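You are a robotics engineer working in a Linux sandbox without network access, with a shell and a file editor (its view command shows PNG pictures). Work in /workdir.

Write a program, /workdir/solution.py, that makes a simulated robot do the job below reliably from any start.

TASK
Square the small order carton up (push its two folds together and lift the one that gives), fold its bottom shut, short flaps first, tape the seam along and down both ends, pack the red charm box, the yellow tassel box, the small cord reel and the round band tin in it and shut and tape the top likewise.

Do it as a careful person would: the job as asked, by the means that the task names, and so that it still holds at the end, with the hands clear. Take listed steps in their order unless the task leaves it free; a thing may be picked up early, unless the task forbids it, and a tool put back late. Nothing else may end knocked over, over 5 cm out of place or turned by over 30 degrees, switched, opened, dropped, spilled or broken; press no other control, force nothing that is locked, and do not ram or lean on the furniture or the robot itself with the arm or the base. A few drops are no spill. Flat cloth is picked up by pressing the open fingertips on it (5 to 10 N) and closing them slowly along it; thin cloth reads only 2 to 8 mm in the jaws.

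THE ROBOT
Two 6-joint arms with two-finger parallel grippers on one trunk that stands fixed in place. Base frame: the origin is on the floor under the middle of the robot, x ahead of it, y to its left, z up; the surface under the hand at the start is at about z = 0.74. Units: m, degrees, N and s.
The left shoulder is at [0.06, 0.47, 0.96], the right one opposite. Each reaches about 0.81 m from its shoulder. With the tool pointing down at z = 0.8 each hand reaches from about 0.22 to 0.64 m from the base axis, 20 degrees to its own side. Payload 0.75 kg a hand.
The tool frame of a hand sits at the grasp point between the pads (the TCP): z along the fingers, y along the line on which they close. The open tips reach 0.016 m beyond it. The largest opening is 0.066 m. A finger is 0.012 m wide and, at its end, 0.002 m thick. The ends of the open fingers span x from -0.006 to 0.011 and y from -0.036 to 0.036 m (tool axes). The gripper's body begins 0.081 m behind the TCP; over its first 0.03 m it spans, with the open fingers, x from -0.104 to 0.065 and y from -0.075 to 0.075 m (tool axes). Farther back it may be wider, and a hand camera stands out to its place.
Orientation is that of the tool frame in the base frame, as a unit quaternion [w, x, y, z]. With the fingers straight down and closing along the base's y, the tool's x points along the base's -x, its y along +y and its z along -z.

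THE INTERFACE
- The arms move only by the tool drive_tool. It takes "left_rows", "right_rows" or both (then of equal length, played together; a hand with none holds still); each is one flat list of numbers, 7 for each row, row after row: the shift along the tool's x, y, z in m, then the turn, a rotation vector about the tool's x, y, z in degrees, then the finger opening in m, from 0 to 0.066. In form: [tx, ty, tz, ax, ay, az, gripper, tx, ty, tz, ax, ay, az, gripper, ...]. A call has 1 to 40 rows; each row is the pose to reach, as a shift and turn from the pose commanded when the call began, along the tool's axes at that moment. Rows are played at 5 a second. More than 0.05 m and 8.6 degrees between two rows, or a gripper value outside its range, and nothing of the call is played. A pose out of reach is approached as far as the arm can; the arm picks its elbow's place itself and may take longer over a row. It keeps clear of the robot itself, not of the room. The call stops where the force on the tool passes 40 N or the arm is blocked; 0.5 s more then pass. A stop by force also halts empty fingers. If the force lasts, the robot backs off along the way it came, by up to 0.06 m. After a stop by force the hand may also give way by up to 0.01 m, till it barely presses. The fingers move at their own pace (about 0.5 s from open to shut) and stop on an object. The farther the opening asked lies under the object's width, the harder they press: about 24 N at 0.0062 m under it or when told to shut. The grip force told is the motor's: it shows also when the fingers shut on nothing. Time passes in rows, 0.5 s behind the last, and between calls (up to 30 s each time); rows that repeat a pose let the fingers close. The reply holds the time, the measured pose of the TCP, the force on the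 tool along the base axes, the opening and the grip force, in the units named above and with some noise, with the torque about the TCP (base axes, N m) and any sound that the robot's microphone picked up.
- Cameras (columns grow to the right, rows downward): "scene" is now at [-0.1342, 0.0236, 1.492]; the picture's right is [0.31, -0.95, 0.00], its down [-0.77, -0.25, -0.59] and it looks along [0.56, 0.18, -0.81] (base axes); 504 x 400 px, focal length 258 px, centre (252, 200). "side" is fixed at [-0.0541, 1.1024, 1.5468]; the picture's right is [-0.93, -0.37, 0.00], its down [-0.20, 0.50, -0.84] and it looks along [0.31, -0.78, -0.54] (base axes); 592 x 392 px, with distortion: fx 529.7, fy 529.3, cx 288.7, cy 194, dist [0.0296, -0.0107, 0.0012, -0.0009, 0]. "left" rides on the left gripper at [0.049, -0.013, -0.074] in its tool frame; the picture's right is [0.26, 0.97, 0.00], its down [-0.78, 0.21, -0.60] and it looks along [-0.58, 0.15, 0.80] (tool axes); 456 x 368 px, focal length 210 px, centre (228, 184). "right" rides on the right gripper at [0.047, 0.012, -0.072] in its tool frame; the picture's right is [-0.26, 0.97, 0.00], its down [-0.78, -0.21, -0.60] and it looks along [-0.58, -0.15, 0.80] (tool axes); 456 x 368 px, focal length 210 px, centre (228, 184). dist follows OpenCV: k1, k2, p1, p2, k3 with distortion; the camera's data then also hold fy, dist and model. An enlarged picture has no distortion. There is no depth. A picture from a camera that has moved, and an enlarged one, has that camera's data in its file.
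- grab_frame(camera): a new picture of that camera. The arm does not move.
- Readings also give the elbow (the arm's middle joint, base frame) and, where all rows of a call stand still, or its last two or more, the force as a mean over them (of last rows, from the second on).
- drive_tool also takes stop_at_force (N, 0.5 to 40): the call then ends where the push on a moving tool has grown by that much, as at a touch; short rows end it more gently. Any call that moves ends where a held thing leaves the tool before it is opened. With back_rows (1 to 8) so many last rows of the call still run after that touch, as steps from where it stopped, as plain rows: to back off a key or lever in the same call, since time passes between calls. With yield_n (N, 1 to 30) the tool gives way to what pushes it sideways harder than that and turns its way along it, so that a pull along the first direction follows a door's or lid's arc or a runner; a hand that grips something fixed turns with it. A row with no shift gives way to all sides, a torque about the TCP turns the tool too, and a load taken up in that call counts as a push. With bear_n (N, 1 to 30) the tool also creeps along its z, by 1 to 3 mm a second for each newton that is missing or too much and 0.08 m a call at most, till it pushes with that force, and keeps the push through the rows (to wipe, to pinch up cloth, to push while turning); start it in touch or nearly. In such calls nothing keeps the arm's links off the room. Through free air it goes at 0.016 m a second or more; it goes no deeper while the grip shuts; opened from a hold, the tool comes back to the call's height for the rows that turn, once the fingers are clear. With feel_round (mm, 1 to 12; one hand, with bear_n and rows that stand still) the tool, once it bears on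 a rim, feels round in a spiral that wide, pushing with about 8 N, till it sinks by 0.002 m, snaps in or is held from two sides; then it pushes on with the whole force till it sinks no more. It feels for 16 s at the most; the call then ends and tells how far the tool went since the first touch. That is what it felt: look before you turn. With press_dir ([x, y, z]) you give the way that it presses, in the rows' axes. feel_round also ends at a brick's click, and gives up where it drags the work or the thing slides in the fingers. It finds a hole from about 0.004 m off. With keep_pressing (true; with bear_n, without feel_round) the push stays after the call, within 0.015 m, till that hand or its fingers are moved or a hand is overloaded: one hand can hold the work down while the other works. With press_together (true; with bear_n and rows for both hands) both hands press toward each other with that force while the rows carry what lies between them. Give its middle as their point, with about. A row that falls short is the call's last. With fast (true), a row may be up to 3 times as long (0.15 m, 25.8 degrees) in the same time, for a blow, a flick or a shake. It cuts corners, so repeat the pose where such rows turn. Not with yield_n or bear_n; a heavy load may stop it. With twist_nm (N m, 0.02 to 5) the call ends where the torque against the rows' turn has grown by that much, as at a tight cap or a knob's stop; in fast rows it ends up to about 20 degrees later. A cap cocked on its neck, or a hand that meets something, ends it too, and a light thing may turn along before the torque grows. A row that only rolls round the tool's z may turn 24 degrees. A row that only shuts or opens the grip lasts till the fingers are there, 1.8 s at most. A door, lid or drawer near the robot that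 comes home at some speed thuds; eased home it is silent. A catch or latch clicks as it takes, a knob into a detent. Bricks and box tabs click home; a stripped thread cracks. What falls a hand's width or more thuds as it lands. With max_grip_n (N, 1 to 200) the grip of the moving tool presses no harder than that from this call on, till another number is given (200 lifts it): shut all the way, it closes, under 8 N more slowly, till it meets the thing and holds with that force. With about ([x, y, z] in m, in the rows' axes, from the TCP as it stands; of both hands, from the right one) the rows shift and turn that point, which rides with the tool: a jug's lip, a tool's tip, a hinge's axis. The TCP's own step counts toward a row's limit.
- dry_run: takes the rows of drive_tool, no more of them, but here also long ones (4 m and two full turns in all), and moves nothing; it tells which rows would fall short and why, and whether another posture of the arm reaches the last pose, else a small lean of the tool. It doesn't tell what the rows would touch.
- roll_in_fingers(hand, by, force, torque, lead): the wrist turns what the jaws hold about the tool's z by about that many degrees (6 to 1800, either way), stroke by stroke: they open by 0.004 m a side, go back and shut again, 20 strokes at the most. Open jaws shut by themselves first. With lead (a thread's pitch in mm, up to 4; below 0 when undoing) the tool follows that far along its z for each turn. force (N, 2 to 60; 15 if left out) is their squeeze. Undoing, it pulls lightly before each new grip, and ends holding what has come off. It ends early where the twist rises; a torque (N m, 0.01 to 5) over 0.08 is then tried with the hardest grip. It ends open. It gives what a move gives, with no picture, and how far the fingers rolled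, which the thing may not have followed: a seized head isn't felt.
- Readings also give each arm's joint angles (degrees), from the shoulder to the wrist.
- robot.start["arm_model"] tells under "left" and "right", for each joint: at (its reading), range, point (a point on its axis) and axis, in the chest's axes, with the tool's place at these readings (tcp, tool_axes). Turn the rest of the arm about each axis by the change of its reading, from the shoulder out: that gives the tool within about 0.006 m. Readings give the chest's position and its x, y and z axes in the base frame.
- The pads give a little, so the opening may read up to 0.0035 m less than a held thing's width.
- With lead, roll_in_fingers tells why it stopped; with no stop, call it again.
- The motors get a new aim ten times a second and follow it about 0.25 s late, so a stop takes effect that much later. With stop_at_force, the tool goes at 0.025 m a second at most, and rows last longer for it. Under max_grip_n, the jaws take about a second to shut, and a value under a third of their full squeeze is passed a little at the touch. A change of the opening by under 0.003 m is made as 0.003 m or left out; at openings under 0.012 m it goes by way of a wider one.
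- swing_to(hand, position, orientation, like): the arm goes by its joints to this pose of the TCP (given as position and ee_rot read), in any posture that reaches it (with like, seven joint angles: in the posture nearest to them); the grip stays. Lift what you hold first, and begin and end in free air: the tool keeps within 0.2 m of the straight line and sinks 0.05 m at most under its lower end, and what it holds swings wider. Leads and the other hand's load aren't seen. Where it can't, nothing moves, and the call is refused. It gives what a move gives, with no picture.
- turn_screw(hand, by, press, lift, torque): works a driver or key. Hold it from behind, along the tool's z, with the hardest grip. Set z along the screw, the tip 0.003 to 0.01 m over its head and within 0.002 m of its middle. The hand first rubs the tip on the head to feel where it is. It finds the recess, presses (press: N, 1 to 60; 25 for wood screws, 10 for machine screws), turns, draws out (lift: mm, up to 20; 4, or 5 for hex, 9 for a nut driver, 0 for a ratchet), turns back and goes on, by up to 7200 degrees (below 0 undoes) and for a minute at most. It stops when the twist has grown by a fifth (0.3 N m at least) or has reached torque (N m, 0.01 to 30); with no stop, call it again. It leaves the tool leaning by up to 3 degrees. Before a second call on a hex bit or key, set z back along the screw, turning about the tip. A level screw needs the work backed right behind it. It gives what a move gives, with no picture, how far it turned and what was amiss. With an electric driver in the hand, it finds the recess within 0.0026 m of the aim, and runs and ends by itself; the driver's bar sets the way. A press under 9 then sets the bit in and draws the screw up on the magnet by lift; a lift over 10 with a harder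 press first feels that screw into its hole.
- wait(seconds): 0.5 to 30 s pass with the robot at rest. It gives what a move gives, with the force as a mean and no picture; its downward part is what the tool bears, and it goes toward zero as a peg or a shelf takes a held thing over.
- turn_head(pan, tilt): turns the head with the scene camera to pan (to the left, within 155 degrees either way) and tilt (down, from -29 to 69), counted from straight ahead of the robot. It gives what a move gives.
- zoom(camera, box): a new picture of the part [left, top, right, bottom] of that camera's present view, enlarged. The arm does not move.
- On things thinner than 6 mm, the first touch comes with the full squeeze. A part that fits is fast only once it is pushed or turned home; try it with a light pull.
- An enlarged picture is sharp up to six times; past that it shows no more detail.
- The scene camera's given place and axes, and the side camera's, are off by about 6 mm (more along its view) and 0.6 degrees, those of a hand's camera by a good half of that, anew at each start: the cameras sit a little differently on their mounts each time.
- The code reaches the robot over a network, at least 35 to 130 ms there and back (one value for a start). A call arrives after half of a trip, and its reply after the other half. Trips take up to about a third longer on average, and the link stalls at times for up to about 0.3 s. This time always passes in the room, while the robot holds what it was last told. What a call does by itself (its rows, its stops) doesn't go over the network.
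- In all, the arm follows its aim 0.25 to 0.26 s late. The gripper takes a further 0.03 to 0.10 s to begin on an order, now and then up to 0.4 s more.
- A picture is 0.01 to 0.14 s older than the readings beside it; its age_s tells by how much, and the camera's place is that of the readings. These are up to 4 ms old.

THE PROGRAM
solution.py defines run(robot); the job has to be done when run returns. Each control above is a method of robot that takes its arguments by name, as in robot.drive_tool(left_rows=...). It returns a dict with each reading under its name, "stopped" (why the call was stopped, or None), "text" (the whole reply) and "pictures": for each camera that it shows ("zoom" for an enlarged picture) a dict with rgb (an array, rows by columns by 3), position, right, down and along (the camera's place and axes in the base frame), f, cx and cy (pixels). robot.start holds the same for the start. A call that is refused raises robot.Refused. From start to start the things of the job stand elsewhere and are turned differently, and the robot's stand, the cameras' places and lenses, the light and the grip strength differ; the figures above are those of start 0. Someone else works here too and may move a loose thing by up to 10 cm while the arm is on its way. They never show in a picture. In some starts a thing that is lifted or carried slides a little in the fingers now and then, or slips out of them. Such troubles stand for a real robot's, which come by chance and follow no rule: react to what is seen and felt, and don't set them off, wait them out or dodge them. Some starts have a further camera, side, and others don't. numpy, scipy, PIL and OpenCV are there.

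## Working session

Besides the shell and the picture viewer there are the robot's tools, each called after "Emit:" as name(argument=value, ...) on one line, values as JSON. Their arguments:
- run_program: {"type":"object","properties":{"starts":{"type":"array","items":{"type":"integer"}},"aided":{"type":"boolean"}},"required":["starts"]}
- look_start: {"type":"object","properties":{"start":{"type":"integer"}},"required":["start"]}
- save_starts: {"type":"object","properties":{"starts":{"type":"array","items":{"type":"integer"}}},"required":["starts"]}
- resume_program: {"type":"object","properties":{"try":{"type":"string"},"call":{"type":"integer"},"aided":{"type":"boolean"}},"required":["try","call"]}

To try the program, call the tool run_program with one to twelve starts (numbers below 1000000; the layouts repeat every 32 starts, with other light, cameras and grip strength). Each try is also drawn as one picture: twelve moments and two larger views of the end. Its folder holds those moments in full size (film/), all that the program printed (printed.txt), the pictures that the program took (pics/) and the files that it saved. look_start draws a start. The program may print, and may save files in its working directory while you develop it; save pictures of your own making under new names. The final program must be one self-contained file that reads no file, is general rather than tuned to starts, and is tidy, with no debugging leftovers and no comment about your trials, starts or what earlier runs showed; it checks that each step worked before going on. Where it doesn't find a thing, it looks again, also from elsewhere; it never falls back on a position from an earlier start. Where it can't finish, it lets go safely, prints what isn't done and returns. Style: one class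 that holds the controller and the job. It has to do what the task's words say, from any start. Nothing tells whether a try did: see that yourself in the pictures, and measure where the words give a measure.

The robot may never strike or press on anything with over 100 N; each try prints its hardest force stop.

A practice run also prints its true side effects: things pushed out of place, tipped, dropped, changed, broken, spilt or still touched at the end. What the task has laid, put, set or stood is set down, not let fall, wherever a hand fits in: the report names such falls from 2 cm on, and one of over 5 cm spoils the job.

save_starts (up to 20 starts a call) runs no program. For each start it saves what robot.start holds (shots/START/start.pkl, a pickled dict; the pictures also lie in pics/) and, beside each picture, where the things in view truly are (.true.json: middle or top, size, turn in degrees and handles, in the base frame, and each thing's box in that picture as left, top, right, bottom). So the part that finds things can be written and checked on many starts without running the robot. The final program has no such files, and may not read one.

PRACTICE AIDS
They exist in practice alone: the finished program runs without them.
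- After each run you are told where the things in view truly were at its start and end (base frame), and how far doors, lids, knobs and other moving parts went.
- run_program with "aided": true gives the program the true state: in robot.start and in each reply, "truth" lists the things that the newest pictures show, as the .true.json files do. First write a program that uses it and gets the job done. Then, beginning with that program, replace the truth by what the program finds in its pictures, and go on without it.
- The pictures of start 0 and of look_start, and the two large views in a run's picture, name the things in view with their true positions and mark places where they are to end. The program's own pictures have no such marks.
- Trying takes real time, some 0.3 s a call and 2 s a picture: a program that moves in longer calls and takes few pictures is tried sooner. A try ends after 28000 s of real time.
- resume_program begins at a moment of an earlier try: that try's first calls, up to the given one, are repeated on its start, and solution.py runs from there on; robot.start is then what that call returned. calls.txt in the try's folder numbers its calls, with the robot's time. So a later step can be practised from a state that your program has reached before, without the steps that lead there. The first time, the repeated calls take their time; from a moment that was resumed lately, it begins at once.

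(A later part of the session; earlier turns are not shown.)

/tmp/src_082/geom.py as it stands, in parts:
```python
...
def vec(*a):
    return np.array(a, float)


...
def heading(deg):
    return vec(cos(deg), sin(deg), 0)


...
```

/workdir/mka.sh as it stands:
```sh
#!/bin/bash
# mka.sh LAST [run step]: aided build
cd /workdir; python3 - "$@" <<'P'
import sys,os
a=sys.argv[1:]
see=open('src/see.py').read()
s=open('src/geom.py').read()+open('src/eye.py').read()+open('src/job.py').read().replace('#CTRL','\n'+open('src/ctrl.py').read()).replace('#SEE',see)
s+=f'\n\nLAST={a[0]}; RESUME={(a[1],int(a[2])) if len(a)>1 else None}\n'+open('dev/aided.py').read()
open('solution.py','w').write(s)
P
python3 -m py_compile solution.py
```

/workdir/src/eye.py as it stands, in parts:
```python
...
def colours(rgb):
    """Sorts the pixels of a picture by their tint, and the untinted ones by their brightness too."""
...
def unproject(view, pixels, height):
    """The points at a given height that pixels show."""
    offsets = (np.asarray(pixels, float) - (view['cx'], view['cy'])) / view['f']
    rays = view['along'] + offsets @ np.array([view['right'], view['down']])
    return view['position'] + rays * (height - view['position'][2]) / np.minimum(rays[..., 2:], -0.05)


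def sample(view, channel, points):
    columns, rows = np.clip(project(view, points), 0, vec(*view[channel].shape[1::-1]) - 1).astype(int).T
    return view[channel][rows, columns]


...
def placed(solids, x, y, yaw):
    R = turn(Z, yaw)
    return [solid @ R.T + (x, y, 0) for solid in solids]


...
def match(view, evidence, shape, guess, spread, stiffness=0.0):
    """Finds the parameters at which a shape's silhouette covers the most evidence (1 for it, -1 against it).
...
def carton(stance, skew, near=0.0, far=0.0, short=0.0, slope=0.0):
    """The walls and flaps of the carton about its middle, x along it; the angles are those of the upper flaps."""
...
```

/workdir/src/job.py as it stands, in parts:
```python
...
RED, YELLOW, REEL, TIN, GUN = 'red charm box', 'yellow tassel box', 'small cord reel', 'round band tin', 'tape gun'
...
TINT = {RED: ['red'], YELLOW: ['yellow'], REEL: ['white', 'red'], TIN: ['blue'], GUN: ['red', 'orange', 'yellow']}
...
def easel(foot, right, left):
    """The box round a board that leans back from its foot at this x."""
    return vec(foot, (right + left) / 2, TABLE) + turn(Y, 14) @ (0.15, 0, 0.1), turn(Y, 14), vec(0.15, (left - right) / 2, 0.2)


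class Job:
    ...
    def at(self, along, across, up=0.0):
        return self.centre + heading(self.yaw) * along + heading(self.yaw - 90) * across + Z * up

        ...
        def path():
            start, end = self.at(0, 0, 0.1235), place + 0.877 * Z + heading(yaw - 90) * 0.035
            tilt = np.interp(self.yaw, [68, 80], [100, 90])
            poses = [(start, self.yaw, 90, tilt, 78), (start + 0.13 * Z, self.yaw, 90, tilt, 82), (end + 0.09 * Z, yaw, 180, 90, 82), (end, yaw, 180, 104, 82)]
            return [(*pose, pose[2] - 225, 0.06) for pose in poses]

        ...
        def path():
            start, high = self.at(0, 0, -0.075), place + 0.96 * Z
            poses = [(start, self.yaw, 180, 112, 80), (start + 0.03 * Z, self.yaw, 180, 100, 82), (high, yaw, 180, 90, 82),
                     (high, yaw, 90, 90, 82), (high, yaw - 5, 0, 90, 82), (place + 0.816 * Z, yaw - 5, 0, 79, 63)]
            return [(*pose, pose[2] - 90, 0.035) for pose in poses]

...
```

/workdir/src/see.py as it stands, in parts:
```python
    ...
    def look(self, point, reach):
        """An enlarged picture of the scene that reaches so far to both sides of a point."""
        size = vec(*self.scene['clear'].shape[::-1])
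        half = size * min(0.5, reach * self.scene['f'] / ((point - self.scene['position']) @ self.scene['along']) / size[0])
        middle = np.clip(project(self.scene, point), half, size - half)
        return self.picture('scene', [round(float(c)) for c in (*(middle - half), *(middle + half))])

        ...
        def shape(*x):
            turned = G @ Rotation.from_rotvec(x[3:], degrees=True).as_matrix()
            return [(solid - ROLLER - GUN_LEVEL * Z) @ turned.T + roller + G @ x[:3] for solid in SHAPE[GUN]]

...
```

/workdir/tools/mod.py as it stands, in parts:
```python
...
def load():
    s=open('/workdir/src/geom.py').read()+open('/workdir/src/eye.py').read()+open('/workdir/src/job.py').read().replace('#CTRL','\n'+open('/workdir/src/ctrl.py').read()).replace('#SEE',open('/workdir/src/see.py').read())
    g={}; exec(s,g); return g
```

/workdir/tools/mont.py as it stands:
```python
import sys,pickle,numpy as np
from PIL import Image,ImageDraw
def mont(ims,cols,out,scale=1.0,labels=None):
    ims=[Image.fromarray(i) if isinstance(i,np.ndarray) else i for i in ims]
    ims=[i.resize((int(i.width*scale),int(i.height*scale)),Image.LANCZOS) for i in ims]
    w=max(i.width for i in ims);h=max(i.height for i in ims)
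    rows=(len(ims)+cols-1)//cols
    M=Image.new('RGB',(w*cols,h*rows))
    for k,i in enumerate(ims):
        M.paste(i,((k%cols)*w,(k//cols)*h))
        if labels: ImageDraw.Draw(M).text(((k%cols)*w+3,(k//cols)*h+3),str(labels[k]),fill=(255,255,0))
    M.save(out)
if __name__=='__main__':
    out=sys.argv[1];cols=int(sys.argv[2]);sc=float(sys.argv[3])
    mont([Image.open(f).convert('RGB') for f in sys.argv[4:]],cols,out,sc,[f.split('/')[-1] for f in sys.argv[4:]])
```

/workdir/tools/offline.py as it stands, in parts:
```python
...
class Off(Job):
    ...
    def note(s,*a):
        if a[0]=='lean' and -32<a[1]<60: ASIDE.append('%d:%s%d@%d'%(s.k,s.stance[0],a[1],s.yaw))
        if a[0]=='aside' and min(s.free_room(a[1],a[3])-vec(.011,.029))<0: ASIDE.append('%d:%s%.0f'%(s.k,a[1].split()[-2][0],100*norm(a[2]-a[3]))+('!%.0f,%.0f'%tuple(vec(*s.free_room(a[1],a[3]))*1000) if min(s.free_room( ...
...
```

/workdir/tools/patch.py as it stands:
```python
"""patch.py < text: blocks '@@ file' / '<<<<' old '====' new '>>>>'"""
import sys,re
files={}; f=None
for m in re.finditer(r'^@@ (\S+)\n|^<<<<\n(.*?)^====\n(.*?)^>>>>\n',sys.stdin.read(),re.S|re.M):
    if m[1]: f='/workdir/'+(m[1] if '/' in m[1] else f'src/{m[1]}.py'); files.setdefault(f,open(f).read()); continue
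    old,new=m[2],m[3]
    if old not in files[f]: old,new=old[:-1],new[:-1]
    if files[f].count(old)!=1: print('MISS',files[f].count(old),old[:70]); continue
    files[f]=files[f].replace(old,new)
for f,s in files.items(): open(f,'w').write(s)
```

```bash
cd /workdir; ls runs/099_start136/pics | tail -30 | tr '\n' ' '; cat runs/099_start136/pics/440_zoom.json; cat tools/mod.py; cat tools/pics.py; cat runs/099_start136/printed.txt | head; grep -n "zoom" runs/099_start136/calls.txt | tail -5
```

```text
522_zoom.json 522_zoom.png 524_scene.json 524_scene.png 525_zoom.json 525_zoom.png 527_scene.json 527_scene.png 528_zoom.json 528_zoom.png 529_zoom.json 529_zoom.png 530_zoom.json 530_zoom.png 531_zoom.json 531_zoom.png 533_scene.json 533_scene.png 534_zoom.json 534_zoom.png 536_scene.json 536_scene.png 537_zoom.json 537_zoom.png 539_scene.json 539_scene.png 540_zoom.json 540_zoom.png 542_scene.json 542_scene.png {"position": [-0.1263, 0.0, 1.4975], "right": [0.0, -1.0, 0.0], "down": [-0.7668, 0.0, -0.6419], "along": [0.6419, 0.0, -0.7668], "f": 1049.2, "cx": 295.1, "cy": 163.7, "age_s": 0.042}import re
def load():
    s=open('/workdir/src/geom.py').read()+open('/workdir/src/eye.py').read()+open('/workdir/src/job.py').read().replace('#CTRL','\n'+open('/workdir/src/ctrl.py').read()).replace('#SEE',open('/workdir/src/see.py').read())
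    g={}; exec(s,g); return g
"""pics.py run scale cols call [call..]: montage of the pictures taken at these calls"""
import sys,glob,os,subprocess
run=sorted(glob.glob(f'runs/{sys.argv[1]}*'))[0]; calls=[l.split() for l in open(run+'/calls.txt')]
z=[int(c[0]) for c in calls if c[3] in('zoom','grab_frame')]
F=sorted(f for f in glob.glob(run+'/pics/*.png') if not f.split('/')[-1].startswith('000'))
zf=[f for f in F if 'zoom' in f]; zz=[int(c[0]) for c in calls if c[3]=='zoom'][-len(zf):]
subprocess.run(['python3','tools/mont.py','view/a.png',sys.argv[3],sys.argv[2]]+[zf[min(range(len(zz)),key=lambda i:abs(zz[i]-int(c)))] for c in sys.argv[4:]],check=True); print('ok')
Trying again to pack the round band tin, because the round band tin is not to be seen in the carton.
Trying again to pack the round band tin, because the round band tin is not to be found.
Trying again to pack the round band tin, because the round band tin is not to be found.
Trying again to pack the round band tin, because the round band tin is not to be found.
Trying again to pack the round band tin, because the round band tin is not to be found.
Trying again to pack the round band tin, because the round band tin is not to be found.
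Trying again to pack the round band tin, because the round band tin is not to be found.
Stopped because the round band tin is not to be found. Not done: pack the round band tin; pack the small cord reel; fold the short top flaps; fold the near top flap; fold the far top flap; tape the top.
485:485 742.9 s zoom
486:486 743.0 s zoom
489:489 744.3 s zoom
492:492 746.0 s zoom
495:495 748.0 s zoom
```

View /workdir/runs/099_start136/pics/440_zoom.png

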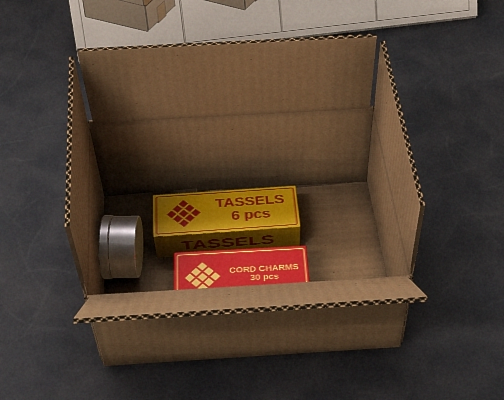

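```bash
cd /workdir; cat > tools/inside.py <<'E'
import sys,glob,json,numpy as np,cv2
sys.path.insert(0,'tools'); from mod import load
g=load(); globals().update(g)
for run in sorted(glob.glob('runs/099_start*')):
    out=[]
    for f in sorted(glob.glob(run+'/pics/*_zoom.json')):
        j=json.load(open(f)); n=int(f.split('/')[-1][:3])
        if not 1000<j['f']<1120 or n<330: continue
        rgb=cv2.imread(f[:-4]+'png')[...,::-1]
        view={k:np.asarray(v) for k,v in j.items()}; view['rgb']=rgb; view.update(colours(rgb)); view['clear']=np.ones(rgb.shape[:2],bool)
        if view['yellow'].sum()<1500 or view['kraft'].mean()<.25: continue
        c=unproject(view,vec(rgb.shape[1]/2,rgb.shape[0]/2),0.843)
        ev=view['kraft']-1.0*(view['grey']&~view['white'])
        x,d=match(view,ev,lambda x,y,yaw:placed(carton('top',90,-44,-4,0),x,y,yaw),(*c[:2],95),(.01,.01,4),40)
        c=vec(*x[:2],.843)
        op=np.array([c+heading(x[2])*a+heading(x[2]-90)*b for a in np.arange(-0.108,0.11,0.004) for b in np.arange(-0.08,0.06,0.004)])
        G=sample(view,'grey',op); L=sample(view,'light',op)
        out.append('%d:b%d g%d/%d/%d'%(n,sample(view,'blue',op).sum(),G.sum(),(G&(L>-.3)).sum(),(G&(L>.2)).sum()))
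    print(run[-3:],*out[:4])
E
python3 tools/inside.py
```

```text
135 359:b0 g0/0/0 392:b0 g0/0/0 422:b74 g59/55/53 450:b76 g187/185/184
136 375:b0 g0/0/0 406:b0 g0/0/0 437:b0 g49/48/47 440:b0 g46/45/45
137 434:b0 g0/0/0 471:b0 g0/0/0 505:b74 g61/61/61 533:b75 g192/187/186
138 503:b0 g0/0/0 534:b0 g0/0/0 569:b65 g48/48/48 603:b63 g174/174/174
139
140 408:b0 g0/0/0 461:b0 g0/0/0 491:b76 g51/49/49 523:b70 g185/185/182
141 418:b0 g0/0/0 448:b0 g0/0/0 483:b68 g47/47/47 524:b67 g176/176/175
142 384:b0 g0/0/0 415:b0 g0/0/0 445:b66 g58/57/57 482:b67 g182/181/181
143 386:b0 g0/0/0 419:b0 g0/0/0 453:b67 g55/55/52 484:b68 g178/176/174
144 395:b0 g0/0/0 429:b0 g0/0/0 461:b76 g54/53/53 493:b73 g185/184/183
145
146 454:b0 g0/0/0 487:b0 g0/0/0 523:b67 g56/56/56 556:b69 g183/183/181
```

```bash
cd /workdir; python3 tools/patch.py <<'P'
@@ job
<<<<
        """Whether a thing's colour shows through the carton's open top."""
        opening = [self.at(along, across) for along in np.arange(-0.108, 0.11, 0.004) for across in np.arange(-0.08, 0.06, 0.004)]
        shown = sample(self.look(self.centre, 0.2), TINT[name][0], np.array(opening)).sum()
        self.note('taped', [shown])
        return shown > 20
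====
        """Whether more of a thing's tint shows through the carton's open top than before; a round thing shows grey whichever way it lies."""
        opening = [self.at(along, across) for along in np.arange(-0.108, 0.11, 0.004) for across in np.arange(-0.08, 0.06, 0.004)]
        tint = 'grey' if name in (TIN, REEL) else TINT[name][0]
        shown = sample(self.look(self.centre, 0.2), tint, np.array(opening)).sum()
        self.note('taped', [shown])
        if shown < self.packed.get(tint, 0) + 20:
            return False
        self.packed[tint] = shown
        return True
>>>>
<<<<
        self.leaflet = easel(0.6, -0.45, 0.35)
====
        self.packed = {}  # how much of each tint shows in the carton
        self.leaflet = easel(0.6, -0.45, 0.35)
>>>>
P
./mka.sh 18
```

```text
(no output)
```

Emit:
run_program(starts=[140,138,145,136], aided=true)

```text
start 140: the program ran to its end; ended at 1135 s after 782 calls; force stops 1, the hardest at 42 N; side effects: none; picture: runs/102_start140/film.png
truly, at the start (base frame, m): small order carton middle [0.361, 0.128, 0.742], turned -91.0 degrees; red charm box middle [0.498, 0.334, 0.758], turned 43.0 degrees; small order carton inside top [0.317, 0.128, 0.828], turned -91.0 degrees; yellow tassel box middle [0.292, 0.39, 0.756], turned 104.0 degrees; small cord reel middle [0.383, -0.193, 0.759], turned 51.0 degrees; round band tin middle [0.562, -0.161, 0.755], turned -62.0 degrees; small order carton left wall middle [0.362, 0.163, 0.749], turned to 2.0 degrees (shut 90.0, open 0.0); small order carton back bottom flap middle [0.266, -0.041, 0.752], turned to 0.0 degrees (shut 90.0, open 0.0); small order carton left bottom flap middle [0.272, 0.164, 0.749], turned to 0.0 degrees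 (shut 90.0, open 0.0); small order carton back wall middle [0.36, -0.042, 0.752], turned to 178.0 degrees (shut 90.0, open 0.0); small order carton left top flap middle [0.452, 0.162, 0.749], turned to 0.0 degrees (shut 90.0, open 0.0); small order carton front bottom flap middle [0.268, 0.129, 0.742], turned to 0.0 degrees (shut 90.0, open 0.0); small order carton front top flap middle [0.455, 0.127, 0.742], turned to 0.0 degrees (shut 90.0, open 0.0); small order carton back top flap middle [0.453, -0.043, 0.752], turned to 0.0 degrees (shut 90.0, open 0.0)
truly, at the end (base frame, m): small order carton middle [0.437, -0.053, 0.792], turned -41.0 degrees; red charm box middle [0.349, -0.135, 0.765], turned -36.0 degrees; small order carton inside top [0.381, -0.119, 0.748], turned -41.0 degrees; yellow tassel box middle [0.384, -0.068, 0.763], turned -38.0 degrees; small cord reel middle [0.359, -0.138, 0.802], turned 104.0 degrees; round band tin middle [0.356, -0.064, 0.794], turned 36.0 degrees; small order carton back top flap middle [0.354, -0.153, 0.843], turned to 90.1 degrees (shut 90.0, open 0.0); small order carton right top flap middle [0.441, -0.171, 0.838], turned to 92.1 degrees (shut 90.0, open 0.0); small order carton back wall middle [0.325, -0.186, 0.792], turned to 90.8 degrees (shut 90.0, open 0.0); red tape gun middle [0.48, -0.384, 0.769], turned -13.0 degrees; small order carton right wall middle [0.474, -0.199, 0.792], turned to 89.2 degrees (shut 90.0, open 0.0); small order carton front top flap middle [0.409, -0.086, 0.843], turned to 90.3 degrees (shut 90.0, open 0.0); small order carton left top flap middle [0.322, -0.068, 0.839], turned to 90.0 degrees (shut 90.0, open 0.0)
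truly, parts that move: small order carton left wall turns from 90 (shut) to 0 (open) degrees: 2 at the start, 2 to 135 on the way, 89.2 at the end; small order carton back bottom flap turns from 90 (shut) to 0 (open) degrees: 0 at the start, -2 to 90.3 on the way, 90 at the end; small order carton left bottom flap turns from 90 (shut) to 0 (open) degrees: 0 at the start, 0 to 154.6 on the way, 89.7 at the end; small order carton back wall turns from 90 (shut) to 0 (open) degrees: 178 at the start, 45 to 178 on the way, 90.8 at the end; small order carton left top flap turns from 90 (shut) to 0 (open) degrees: 0 at the start, 0 to 90 on the way, 90 at the end; small order carton front bottom flap turns from 90 (shut) to 0 (open) degrees: 0 at the start, -1.4 to 90.2 on the way, 90 at the end; small order carton front top flap turns from 90 (shut) to 0 (open) degrees: 0 at the start, -13.9 to 90.3 on the way, 90.3 at the end; small order carton back top flap turns from 90 (shut) to 0 (open) degrees: 0 at the start, -75.4 to 90.2 on the way, 90.1 at the end
Trying again to square the carton, because stopped in row 12 (left hand): the force on the tool passed its limit at 42 N (the readings are from after the stop).

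start 138: the program ran to its end; ended at 82 s after 87 calls; force stops 0; side effects: none; picture: runs/102_start138/film.png
truly, at the start (base frame, m): small order carton middle [0.403, -0.041, 0.742], turned -85.0 degrees; red charm box middle [0.375, 0.216, 0.758], turned 102.0 degrees; small order carton inside top [0.359, -0.045, 0.828], turned -85.0 degrees; yellow tassel box middle [0.545, 0.146, 0.756], turned 12.0 degrees; small cord reel middle [0.36, -0.381, 0.759], turned -7.0 degrees; round band tin middle [0.462, -0.375, 0.755], turned -67.0 degrees; small order carton back wall middle [0.419, -0.21, 0.752], turned to 178.0 degrees (shut 90.0, open 0.0); small order carton back bottom flap middle [0.326, -0.219, 0.752], turned to 0.0 degrees (shut 90.0, open 0.0); small order carton back top flap middle [0.513, -0.201, 0.752], turned to 0.0 degrees (shut 90.0, open 0.0); small order carton left bottom flap middle [0.31, -0.015, 0.749], turned to 0.0 degrees (shut 90.0, open 0.0); small order carton left wall middle [0.4, -0.006, 0.749], turned to 2.0 degrees (shut 90.0, open 0.0); small order carton front bottom flap middle [0.31, -0.05, 0.742], turned to 0.0 degrees (shut 90.0, open 0.0); small order carton left top flap middle [0.49, 0.002, 0.749], turned to 0.0 degrees (shut 90.0, open 0.0); small order carton front top flap middle [0.497, -0.032, 0.742], turned to 0.0 degrees (shut 90.0, open 0.0); red tape gun middle [0.562, -0.521, 0.769], turned 5.0 degrees; carton leaflet middle [0.781, -0.12, 0.873], turned -79.0 degrees
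truly, at the end (base frame, m): small order carton middle [0.403, -0.041, 0.742], turned -85.0 degrees; red charm box middle [0.375, 0.216, 0.758], turned 102.0 degrees; small order carton inside top [0.359, -0.045, 0.828], turned -85.0 degrees; yellow tassel box middle [0.545, 0.146, 0.756], turned 12.0 degrees; small cord reel middle [0.36, -0.381, 0.759], turned -7.0 degrees; round band tin middle [0.462, -0.375, 0.755], turned -67.0 degrees; small order carton left top flap middle [0.49, 0.002, 0.749], turned to 0.0 degrees (shut 90.0, open 0.0); small order carton front top flap middle [0.497, -0.032, 0.742], turned to 0.0 degrees (shut 90.0, open 0.0); small order carton left wall middle [0.4, -0.006, 0.749], turned to 2.0 degrees (shut 90.0, open 0.0); small order carton left bottom flap middle [0.31, -0.015, 0.749], turned to 0.0 degrees (shut 90.0, open 0.0); small order carton front bottom flap middle [0.31, -0.05, 0.742], turned to 0.0 degrees (shut 90.0, open 0.0); gold yarn cone middle [0.847, 0.27, 0.807], turned 90.0 degrees; white yarn cone middle [0.757, 0.4, 0.807], turned 90.0 degrees; carton leaflet middle [0.781, -0.12, 0.873], turned -79.0 degrees; small order carton back top flap middle [0.513, -0.201, 0.752], turned to 0.0 degrees (shut 90.0, open 0.0); small order carton back wall middle [0.419, -0.21, 0.752], turned to 178.0 degrees (shut 90.0, open 0.0)
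truly, parts that move: small order carton back wall turns from 90 (shut) to 0 (open) degrees: 178 at the start, 178 to 178 on the way, 178 at the end; small order carton back bottom flap turns from 90 (shut) to 0 (open) degrees: 0 at the start, 0 to 0 on the way, 0 at the end; small order carton back top flap turns from 90 (shut) to 0 (open) degrees: 0 at the start, 0 to 0 on the way, 0 at the end; small order carton left bottom flap turns from 90 (shut) to 0 (open) degrees: 0 at the start, 0 to 0 on the way, 0 at the end; small order carton left wall turns from 90 (shut) to 0 (open) degrees: 2 at the start, 2 to 2 on the way, 2 at the end; small order carton front bottom flap turns from 90 (shut) to 0 (open) degrees: 0 at the start, 0 to 0 on the way, 0 at the end; small order carton left top flap turns from 90 (shut) to 0 (open) degrees: 0 at the start, 0 to 0 on the way, 0 at the end; small order carton front top flap turns from 90 (shut) to 0 (open) degrees: 0 at the start, 0 to 0 on the way, 0 at the end
Trying again to make room, because a finger landed on something beside the yellow tassel box.
Trying again to make room, because a finger landed on something beside the yellow tassel box.

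start 145: the program ran to its end; ended at 220 s after 193 calls; force stops 2, the hardest at 48 N; side effects: none; picture: runs/102_start145/film.png
truly, at the start (base frame, m): small order carton middle [0.424, 0.041, 0.742], turned -111.0 degrees; red charm box middle [0.386, 0.251, 0.758], turned 38.0 degrees; small order carton inside top [0.383, 0.056, 0.828], turned -111.0 degrees; yellow tassel box middle [0.5, 0.261, 0.756], turned -93.0 degrees; small cord reel middle [0.298, -0.295, 0.759], turned 89.0 degrees; round band tin middle [0.466, -0.301, 0.755], turned -99.0 degrees; small order carton back wall middle [0.365, -0.118, 0.752], turned to 178.0 degrees (shut 90.0, open 0.0); small order carton back bottom flap middle [0.277, -0.086, 0.752], turned to 0.0 degrees (shut 90.0, open 0.0); small order carton back top flap middle [0.453, -0.151, 0.752], turned to 0.0 degrees (shut 90.0, open 0.0); small order carton left bottom flap middle [0.353, 0.105, 0.749], turned to 0.0 degrees (shut 90.0, open 0.0); small order carton front bottom flap middle [0.337, 0.074, 0.742], turned to 0.0 degrees (shut 90.0, open 0.0); small order carton left wall middle [0.437, 0.074, 0.749], turned to 2.0 degrees (shut 90.0, open 0.0); small order carton front top flap middle [0.512, 0.008, 0.742], turned to 0.0 degrees (shut 90.0, open 0.0); small order carton left top flap middle [0.521, 0.042, 0.749], turned to 0.0 degrees (shut 90.0, open 0.0); carton leaflet middle [0.714, 0.031, 0.873], turned -96.0 degrees
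truly, at the end (base frame, m): small order carton middle [0.424, 0.041, 0.742], turned -111.0 degrees; red charm box middle [0.393, 0.312, 0.758], turned 37.0 degrees; small order carton inside top [0.383, 0.056, 0.828], turned -111.0 degrees; yellow tassel box middle [0.501, 0.281, 0.756], turned -94.0 degrees; small cord reel middle [0.291, -0.333, 0.759], turned 82.0 degrees; round band tin middle [0.57, -0.295, 0.755], turned -57.0 degrees; small order carton right top flap middle [0.437, -0.183, 0.745], turned to -0.0 degrees (shut 90.0, open 0.0); small order carton left bottom flap middle [0.353, 0.105, 0.749], turned to 0.0 degrees (shut 90.0, open 0.0); small order carton back top flap middle [0.453, -0.151, 0.752], turned to 0.0 degrees (shut 90.0, open 0.0); small order carton front bottom flap middle [0.337, 0.074, 0.742], turned to 0.0 degrees (shut 90.0, open 0.0); small order carton left wall middle [0.437, 0.074, 0.749], turned to 2.0 degrees (shut 90.0, open 0.0); small order carton back wall middle [0.365, -0.118, 0.752], turned to 178.0 degrees (shut 90.0, open 0.0); red tape gun middle [0.502, -0.445, 0.769], turned 5.0 degrees; small order carton left top flap middle [0.521, 0.042, 0.749], turned to 0.0 degrees (shut 90.0, open 0.0); small order carton back bottom flap middle [0.277, -0.086, 0.752], turned to 0.0 degrees (shut 90.0, open 0.0); small order carton front top flap middle [0.512, 0.008, 0.742], turned to 0.0 degrees (shut 90.0, open 0.0)
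truly, parts that move: small order carton back wall turns from 90 (shut) to 0 (open) degrees: 178 at the start, 178 to 178 on the way, 178 at the end; small order carton back bottom flap turns from 90 (shut) to 0 (open) degrees: 0 at the start, 0 to 0 on the way, 0 at the end; small order carton back top flap turns from 90 (shut) to 0 (open) degrees: 0 at the start, 0 to 0 on the way, 0 at the end; small order carton left bottom flap turns from 90 (shut) to 0 (open) degrees: 0 at the start, 0 to 0 on the way, 0 at the end; small order carton front bottom flap turns from 90 (shut) to 0 (open) degrees: 0 at the start, 0 to 0 on the way, 0 at the end; small order carton left wall turns from 90 (shut) to 0 (open) degrees: 2 at the start, 2 to 2 on the way, 2 at the end; small order carton front top flap turns from 90 (shut) to 0 (open) degrees: 0 at the start, 0 to 0 on the way, 0 at the end; small order carton left top flap turns from 90 (shut) to 0 (open) degrees: 0 at the start, 0 to 0 on the way, 0 at the end
Trying again to make room, because a finger landed on something beside the yellow tassel box.
Trying again to make room, because stopped in row 7 (right hand): the force on the tool passed its limit at 48 N (the readings are from after the stop).

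start 136: the program ran to its end; ended at 1364 s after 976 calls; force stops 0; side effects: none; picture: runs/102_start136/film.png
truly, at the start (base frame, m): small order carton middle [0.427, 0.079, 0.742], turned -89.0 degrees; red charm box middle [0.369, 0.318, 0.758], turned 68.0 degrees; small order carton inside top [0.382, 0.079, 0.828], turned -89.0 degrees; yellow tassel box middle [0.529, 0.276, 0.756], turned -175.0 degrees; small cord reel middle [0.635, -0.319, 0.759], turned -107.0 degrees; round band tin middle [0.403, -0.295, 0.755], turned -64.0 degrees; small order carton left bottom flap middle [0.336, 0.113, 0.749], turned to 0.0 degrees (shut 90.0, open 0.0); small order carton back bottom flap middle [0.335, -0.092, 0.752], turned to 0.0 degrees (shut 90.0, open 0.0); small order carton front bottom flap middle [0.333, 0.078, 0.742], turned to 0.0 degrees (shut 90.0, open 0.0); small order carton left wall middle [0.426, 0.114, 0.749], turned to 2.0 degrees (shut 90.0, open 0.0); small order carton back wall middle [0.428, -0.091, 0.752], turned to 178.0 degrees (shut 90.0, open 0.0); small order carton left top flap middle [0.516, 0.115, 0.749], turned to 0.0 degrees (shut 90.0, open 0.0); small order carton front top flap middle [0.52, 0.08, 0.742], turned to 0.0 degrees (shut 90.0, open 0.0); small order carton back top flap middle [0.522, -0.09, 0.752], turned to 0.0 degrees (shut 90.0, open 0.0)
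truly, at the end (base frame, m): small order carton middle [0.432, -0.05, 0.792], turned -44.0 degrees; red charm box middle [0.344, -0.137, 0.765], turned -45.0 degrees; small order carton inside top [0.372, -0.113, 0.748], turned -44.0 degrees; yellow tassel box middle [0.382, -0.075, 0.763], turned -43.0 degrees; small cord reel middle [0.349, -0.128, 0.802], turned 14.0 degrees; round band tin middle [0.342, -0.057, 0.794], turned -43.0 degrees; small order carton back top flap middle [0.335, -0.154, 0.873], turned to 46.5 degrees (shut 90.0, open 0.0); small order carton right top flap middle [0.429, -0.169, 0.841], turned to 87.7 degrees (shut 90.0, open 0.0); red tape gun middle [0.464, -0.451, 0.769], turned -12.0 degrees; small order carton back wall middle [0.314, -0.177, 0.792], turned to 90.9 degrees (shut 90.0, open 0.0); small order carton right wall middle [0.461, -0.198, 0.792], turned to 89.1 degrees (shut 90.0, open 0.0); small order carton front top flap middle [0.409, -0.075, 0.869], turned to 52.5 degrees (shut 90.0, open 0.0); small order carton left top flap middle [0.317, -0.059, 0.841], turned to 88.1 degrees (shut 90.0, open 0.0)
truly, parts that move: small order carton left bottom flap turns from 90 (shut) to 0 (open) degrees: 0 at the start, 0 to 155.8 on the way, 89.7 at the end; small order carton back bottom flap turns from 90 (shut) to 0 (open) degrees: 0 at the start, -1.2 to 90.3 on the way, 90 at the end; small order carton front bottom flap turns from 90 (shut) to 0 (open) degrees: 0 at the start, 0 to 90 on the way, 90 at the end; small order carton left wall turns from 90 (shut) to 0 (open) degrees: 2 at the start, 2 to 135 on the way, 89.1 at the end; small order carton back wall turns from 90 (shut) to 0 (open) degrees: 178 at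 the start, 45 to 178 on the way, 90.9 at the end; small order carton left top flap turns from 90 (shut) to 0 (open) degrees: 0 at the start, 0 to 99.4 on the way, 88.1 at the end; small order carton front top flap turns from 90 (shut) to 0 (open) degrees: 0 at the start, -12.7 to 90.3 on the way, 52.5 at the end; small order carton back top flap turns from 90 (shut) to 0 (open) degrees: 0 at the start, -75.6 to 88.6 on the way, 46.5 at the end
Trying again to tape the top, because stopped in row 14 (right hand): the arm was blocked.
Trying again to tape the top, because stopped in row 2 (right hand): the arm was blocked.
```

```bash
cd /workdir; tail -32 runs/102_start138/log.txt | cut -c1-220; echo; echo ==== 145; grep -v "thing\|tips" runs/102_start145/log.txt | cut -c1-220 | tail -50
```

```text
[25]   thing tas 2% E(2,0,-0)
[26]   thing cor 7% E(2,-2,-0)
[27]   thing cor 3% E(2,-1,-0)
[28]   thing ban 11% E(2,-1,0)
[29]   thing ban 8% E(3,-1,0)
[30]   thing tap 9% 
[31]   thing tap 7% 
   tips [[0,-1],[-1,-3]]
   tips [[2,-1],[-7,2]]
   edge 0.28 wall -0.76
## 1 make room @37
[38|33] aside tassel [0.547,0.146,0.756] [0.554,0.21,0.756]: item-tcp(-217,-257,365) t0
[39]   thing tas 2% E(2,0,-0)
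[41]   thing tas 2% E(0,-4,3)
[44]   thing tas 2% E(0,-3,3)
!TROUBLE a finger landed on something beside the yellow tassel box
[51]   carton 1% E(-1,3,-0)  | [4, 0, 0]
[52]   thing tas 2% E(2,-0,-1)
[53|48] aside tassel [0.547,0.146,0.756] [0.554,0.21,0.756]: item-tcp(-219,-248,365) t0
[54]   thing tas 2% E(2,-0,-0)
[56]   thing tas 2% E(0,-4,3)
[60]   thing tas 2% E(0,-3,3)
!TROUBLE a finger landed on something beside the yellow tassel box
[70]   carton 2% E(-1,3,-0)  | [4, 0, 0]
[71]   thing tas 2% E(2,-0,-0)
[72|68] aside tassel [0.547,0.146,0.756] [0.554,0.21,0.756]: item-tcp(-217,-250,367) t0
[73]   thing tas 2% E(2,0,-0)
[75]   thing tas 1% E(0,-4,3)
[79]   thing tas 3% E(0,-3,3)
!TROUBLE a finger landed on something beside the yellow tassel box
[87|82] end : L e(3,-1,12) F(0,-0,2) g66 | wall2
FAILED RuntimeError('dev stop') ['attempt:665', 'note:1672']

==== 145
   head -2,1,0 -0.2
   edge 0.22 wall -0.68
## 1 make room @37
[38|33] aside tassel [0.495,0.26,0.756] [0.5,0.28,0.756]: item-tcp(-169,-135,371) t0
[54]   carton 1% E(-0,-2,-0)  | [4, 0, 0]
[56|51] aside tassel [0.496,0.261,0.756] [0.5,0.28,0.756]: item-tcp(-172,-137,364) t0
[71|65] at tassel: L e(2,-1,2) F(1,-1,1) g66 item-tcp(1,-1,13) t0
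[74|70] gripped tassel: L e(1,-0,1) F(-1,1,3) g44 item-tcp(1,0,12) t0
[83|81] aside charm [0.383,0.25,0.758] [0.39,0.31,0.758]: item-tcp(-48,-150,369) t0
[99|96] at charm: L e(-2,0,3) F(-0,-0,1) g66 item-tcp(-3,-0,12) t0
[102|99] gripped charm: L e(-3,-0,2) F(1,0,6) g51 item-tcp(-4,-0,11) t0
[111|111] aside band [0.466,-0.299,0.755] [0.57,-0.3,0.755]: item-tcp(-135,96,374) t0
[124|123] at band: R e(-1,2,0) F(-0,-0,0) g66 item-tcp(13,16,6) t0
[127|127] gripped band: R e(0,3,-0) F(-3,-2,3) g54 item-tcp(13,16,6) t0
   route 29,19,120,-54,24,86 29,15,121,-49,26,80 15,31,99,27,22,-41
[136|142] aside cord [0.296,-0.294,0.759] [0.3,-0.33,0.759]: item-tcp(34,112,364) t0
[153|160] at cord: R e(-3,-2,0) F(-1,0,1) g66 item-tcp(6,4,6) t0
[156|163] gripped cord: R e(-2,-1,-1) F(-2,-2,3) g53 item-tcp(5,8,6) t0
[166]   carton 1% E(-0,-2,-0) wall2 | [4, 0, 0]
[170|189] touch 0.74: L e(0,0,0) F(-3,3,16) g0 R e(2,0,-1) F(1,0,1) g0 | wall2
[172|192] touch 0.74: L e(0,0,0) F(-3,3,14) g0 R e(0,0,0) F(-4,-2,14) g0 | wall2
   STOP 173 in row 7 (right hand): limit at 48 N  r-74,-44,-4 F-2,-3,9
!TROUBLE stopped in row 7 (right hand): the force on the tool passed its limit at 48 N (the reading
[177]   carton 1% E(-0,-3,-0)  | [4, 0, 0]
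[184]   carton 1% E(-0,-3,-0) wall2 | [4, 0, 0]
[189|215] touch 0.74: L e(0,0,0) F(-2,3,14) g0 R e(-1,0,-1) F(1,0,0) g0 | wall2
[191|218] touch 0.741: L e(0,-0,0) F(-2,4,13) g0 R e(0,0,0) F(-4,-2,14) g0 | wall2
   STOP 192 in row 7 (right hand): limit at 44 N  r-75,-41,-4 F-1,-0,8
!TROUBLE stopped in row 7 (right hand): the force on the tool passed its limit at 44 N (the reading
[193|220] end : L e(0,0,0) F(-2,2,0) g0 R e(0,0,0) F(-1,-0,8) g0 | wall2
FAILED RuntimeError('dev stop') ['attempt:665', 'note:1672']
```

```bash
cd /workdir; cat src/ctrl.py
```

```text
    # ---------------------------------------------------------------- readings and moves

    def call(self, name, **arguments):
        try:
            reply = getattr(self.robot, name)(**arguments)
        except self.robot.Refused as refusal:
            raise Trouble(f'the robot refused {name}: {refusal}') from None
        if 'left_position' in reply:
            self.now = reply
        return reply

    def pose(self, hand):
        w, x, y, z = self.now[hand + '_ee_rot']
        return self.error[hand] + self.now[hand + '_position'], Rotation.from_quat([x, y, z, w]).as_matrix()

    def joints(self, hand):
        return posture(hand, *self.pose(hand))

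    def force(self, hand):
        return vec(*self.now[hand + '_force'])

    def width(self, hand):
        return self.now[hand + '_finger_gap']

    def tip(self, hand):
        p, R = self.pose(hand)
        return p + TIP * R[:, 2]

    def rebase(self, hand):
        """Takes the measured pose as the one aimed at, as the robot does after a stop."""
        self.sent[hand] = self.pose(hand)
        self.goal[hand] = Way(*self.pose(hand))
        self.lead[hand], self.strain[hand] = np.zeros(6), np.zeros(6)

    def correct(self, hand, error):
        """Takes a hand to be this far from where it reads, till it next travels."""
        change, self.error[hand] = error - self.error[hand], error
        self.sent[hand], self.goal[hand] = (self.sent[hand][0] + change, self.sent[hand][1]), moved(self.goal[hand], change)

    def anchor(self, hand):
        """Books what a free hand is off its goal as an offset, which later moves make up for."""
        (p, R), goal = self.pose(hand), self.goal[hand]
        p0, R0 = forward(hand, posture(hand, goal.p, goal.R) + self.lead[hand])
        self.offset[hand] = self.sent[hand][0] - p0 + goal.p - p, goal.R @ R.T @ self.sent[hand][1] @ R0.T

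    def command(self, hand, before, q, strain):
        """The pose to command so that the arm gets from one posture to the next against friction and load."""
        change = q - before
        self.lead[hand] = np.clip(self.lead[hand] + 4 * change, -DRAG, DRAG)
        p, R = forward(hand, q + self.lead[hand] + strain)
        return p + self.offset[hand][0], self.offset[hand][1] @ R

    def subdivided(self, rows):
        """The rows, with more put in where a step is longer than the robot takes."""
        fine = []
        for last, row in zip([self.sent, *rows], rows):
            parts = int(max(max(norm(row[h][0] - last[h][0]) / 0.048, norm(rotvec(last[h][1].T @ row[h][1])) / 8.3) for h in row)) + 1
            fine += [{h: (*between(last[h], row[h], (k + 1) / parts), row[h][2]) for h in row} for k in range(parts)]
        return fine

    def play(self, tracks, bearing=None, **options):
        """Plays equally long lists of (position, orientation, opening); returns whether it got to their end."""
        rows = [dict(zip(tracks, row)) for row in zip(*tracks.values())]
        while rows:
            rows = self.subdivided(rows)
            count = 1
            while count < min(40, len(rows)) and all(norm(rotvec(self.sent[h][1].T @ rows[count][h][1])) < 150 for h in tracks):
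                count += 1
            part, rows, lists = rows[:count], rows[count:], {}
            for h in tracks:
                p0, R0 = self.sent[h]
                lists[h + '_rows'] = [round(float(v), 5) for p, R, gap in (row[h] for row in part)
                                      for v in (*(R0.T @ (p - p0)), *rotvec(R0.T @ R), np.clip(gap, 0, OPEN))]
                if bearing is not None:
                    options.update(bear_n=norm(bearing), press_dir=list(R0.T @ unit(bearing)))
            reply = self.call('drive_tool', **lists, **options)
            followed = bearing is None and 'out of reach' not in reply['text']  # otherwise the robot aims at where it is
            for h in tracks:
                self.sent[h], self.gap[h] = part[-1][h][:2] if followed else self.pose(h), part[-1][h][2]
                if reply['stopped']:
                    self.rebase(h)
            why = (reply['stopped'] or '').split(';')[0]
            for h in tracks:
                self.check_hold(h, 'held thing' in why and f'{h} hand' in why)
            if 'held thing' in why:
                return False
            if why:
                raise Trouble(why)
        return True

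    def check_hold(self, hand, gone=False):
        """Gives a thing up for lost if it has left the hand; it is then looked for from where it was taken."""
        if self.held[hand]:
            name, _, place = self.held[hand]
            if gone or self.width(hand) < GIRTH[name] - 0.008:
                self.things[name], self.held[hand], self.gap[hand] = place, None, self.width(hand)
                raise Trouble(f'the {name} is not in the hand')

    def go(self, step=0.03, hold=0, left=None, right=None, **options):
        """Moves one hand or both in straight lines through waypoints, by about step per row."""
        ways = {h: [w] if isinstance(w, Way) else list(w) for h, w in (('left', left), ('right', right)) if w}
        tracks = {h: [] for h in ways}
        at = {h: posture(h, *self.goal[h][:2]) for h in ways}
        for k in range(max(map(len, ways.values()))):
            to = {h: w[min(k, len(w) - 1)] for h, w in ways.items()}
            count = int(max(max(norm(to[h].p - self.goal[h].p) / step, norm(rotvec(self.goal[h].R.T @ to[h].R)) / 6.5) for h in ways) - 1e-3) + 1
            for h, way in to.items():
                strain = np.zeros(6)
                if way.force is not None:
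                    q = posture(h, way.p, way.R)
                    strain = np.degrees(torques(h, q, way.force, way.at) / STIFFNESS)
                    strain *= MOST_STRAIN / max(MOST_STRAIN, norm(forward(h, q + strain)[0] - way.p))
                gap = (tracks[h][-1][2] if tracks[h] else self.gap[h]) if way.gap is None else way.gap
                for s in np.arange(1, count + 1) / count:
                    q = posture(h, *between(self.goal[h], way, s))
                    q = np.clip(at[h] + wrap(q - at[h]), LOWEST - vec(2, 5, 4, 3, 12, 2), HIGHEST + 1)
                    tracks[h].append((*self.command(h, at[h], q, self.strain[h] + s * (strain - self.strain[h])), gap))
                    at[h] = q
                self.goal[h], self.strain[h] = way, strain
        return self.play({h: t + t[-1:] * hold for h, t in tracks.items()}, **options)

    def settle(self, *hands, tolerance=0.002):
        """Brings free hands exactly to their goals."""
        for _ in range(2):
            off = [h for h in hands if norm(self.pose(h)[0] - self.goal[h].p) > tolerance]
            for h in off:
                self.anchor(h)
            if off:
                self.go(**{h: self.goal[h] for h in off})

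    def lower(self, steps):
        """Goes down through short steps, each a waypoint by hand, till a hand bears on something; returns how many were not finished."""
        for done, step in enumerate(steps):
            self.go(step=0.01, hold=1, **step)
            if max(self.off_goal(hand)[2] for hand in step) > 0.011:
                return len(steps) - done
        return 0

    def grip(self, hand, gap, **options):
        goal = self.goal[hand]
        return self.go(hold=2, **{hand: goal._replace(gap=gap)}, **options)

    def press(self, hand, force, rows=7, **options):
        """Creeps down till the hand bears on something with this force."""
        self.go(hold=rows, bearing=-force * Z, **{hand: self.goal[hand]}, **options)
        self.rebase(hand)

    def travel(self, hand, way):
        """Moves a free hand to a waypoint by its joints, round whatever is in the way."""
        end = posture(hand, way.p, way.R)
        if slack(end) < -3:
            raise Trouble(f'the {hand} hand cannot reach its place')
        if way.gap is not None:
            self.gap[hand] = way.gap
        self.correct(hand, np.zeros(3))
        if self.now[hand + '_joint angles'][5] < 0:
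            self.unflip(hand)
        start = posture(hand, *self.goal[hand][:2])
        chain = self.route(hand, start, end, 0.035) or self.route(hand, start, end, 0.012)
        if chain is None:
            raise Trouble(f'the {hand} hand has no free way')
        track = []
        for a, b in zip(chain, chain[1:]):
            p, R = forward(hand, np.linspace(a, b, 21))
            speed = max(np.linalg.norm(np.diff(p, axis=0), axis=1).max() / 0.038, np.abs(b - a).max() / 200,
                        np.linalg.norm(rotvec(R[:-1].transpose(0, 2, 1) @ R[1:]), axis=1).max() / 7)
            qs = np.linspace(a, b, int(20 * speed) + 2)
            track += [(*self.command(hand, q0, q1, 0), self.gap[hand]) for q0, q1 in zip(qs, qs[1:])]
        self.goal[hand], self.strain[hand] = Way(way.p, way.R), np.zeros(6)
        self.play({hand: track + track[-1:]})
        self.anchor(hand)

    def unflip(self, hand):
        """Brings a wrist that has bent through straight back to its usual side."""
        p, R = self.pose(hand)
        p = vec(*p[:2], max(p[2], 1.0))
        self.go(**{hand: Way(p, R)})
        like = np.insert(posture(hand, p, DOWN) * np.where([1, 0, 0, 1, 0, 1], -SIDE[hand], 1), 2, 0)
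        self.call('swing_to', hand=hand, position=list(p), orientation=[0, 0, 1, 0], like=list(like))
        self.rebase(hand)

    def balls(self, hand):
        return np.vstack([hand_shape(self.gap[hand]), *(LOAD[self.held[hand].name] if self.held[hand] else [])])

    def clearance(self, hand, qs, boxes):
        """How far each of these postures keeps from the boxes and from the other arm."""
        centres, radii = arm_shape(hand, qs, self.balls(hand))
        others, sizes = arm_shape(OTHER[hand], self.joints(OTHER[hand]), self.balls(OTHER[hand]))
        apart = (np.linalg.norm(centres[:, :, None] - others[0], axis=-1) - sizes).min(-1)
        for box in boxes:
            apart = np.minimum(apart, box_distance(centres, box))
        return (apart - radii).min(-1)

    def route(self, hand, start, end, margin):
        """The shortest chain of postures found from start to end that keeps clear of everything."""
        boxes = self.obstacles()
        ends = [(forward(hand, q), min(margin, self.clearance(hand, q, boxes)[0]) - 0.003) for q in (start, end)]

        def free(chain):
            qs = np.vstack([np.linspace(a, b, int(np.abs(b - a).max() / 3) + 2) for a, b in zip(chain, chain[1:])])
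            gone = np.cumsum(np.abs(np.diff(qs, axis=0, prepend=qs[:1])) @ vec(8, 8, 6, 2, 3, 2) / 1000)
            need = np.minimum(margin, np.minimum(ends[0][1] + 0.1 * gone, ends[1][1] + 0.1 * (gone[-1] - gone)))
            reach = np.linalg.norm((links(hand, qs)[1] - shoulder(hand))[:, :2], axis=1)
            return reach.min() >= min(0.14, reach[0], reach[-1]) - 0.01 and (self.clearance(hand, qs, boxes) >= need).all()

        def length(chain):
            return sum(np.max(np.abs(b - a) * vec(1.5, 1.5, 1.5, 1, 1, 1)) for a, b in zip(chain, chain[1:]))

        def near(p, R, size):
            away = unit(shoulder(hand) - p) * rng.random() + Z * rng.random() - R[:, 2] * rng.random() + 0.4 * rng.normal(size=3)
            return posture(hand, p + size * rng.random() * unit(away), R)

        if free([start, end]):
            return [start, end]
        rng, best = np.random.default_rng(0), None
        for attempt in range(1500):
            if best and attempt > 250:
                break
            size = 0.15 + 0.25 * rng.random()
            vias = [near(*pose, size) for pose, _ in ends]
            middle = (vias[0] + vias[1]) / 2 + rng.normal(size=6) * vec(20, 15, 15, 15, 15, 15) + vec(15 * SIDE[hand], -15, 0, 0, 0, 0)
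            vias = [vias[:1], vias[1:], vias, [middle], [vias[0], middle, vias[1]]][attempt % 5]
            chain = [start, *vias, end]
            if min(map(slack, vias)) >= 0 and (not best or length(chain) < length(best)) and free(chain):
                best = chain
        return best
```

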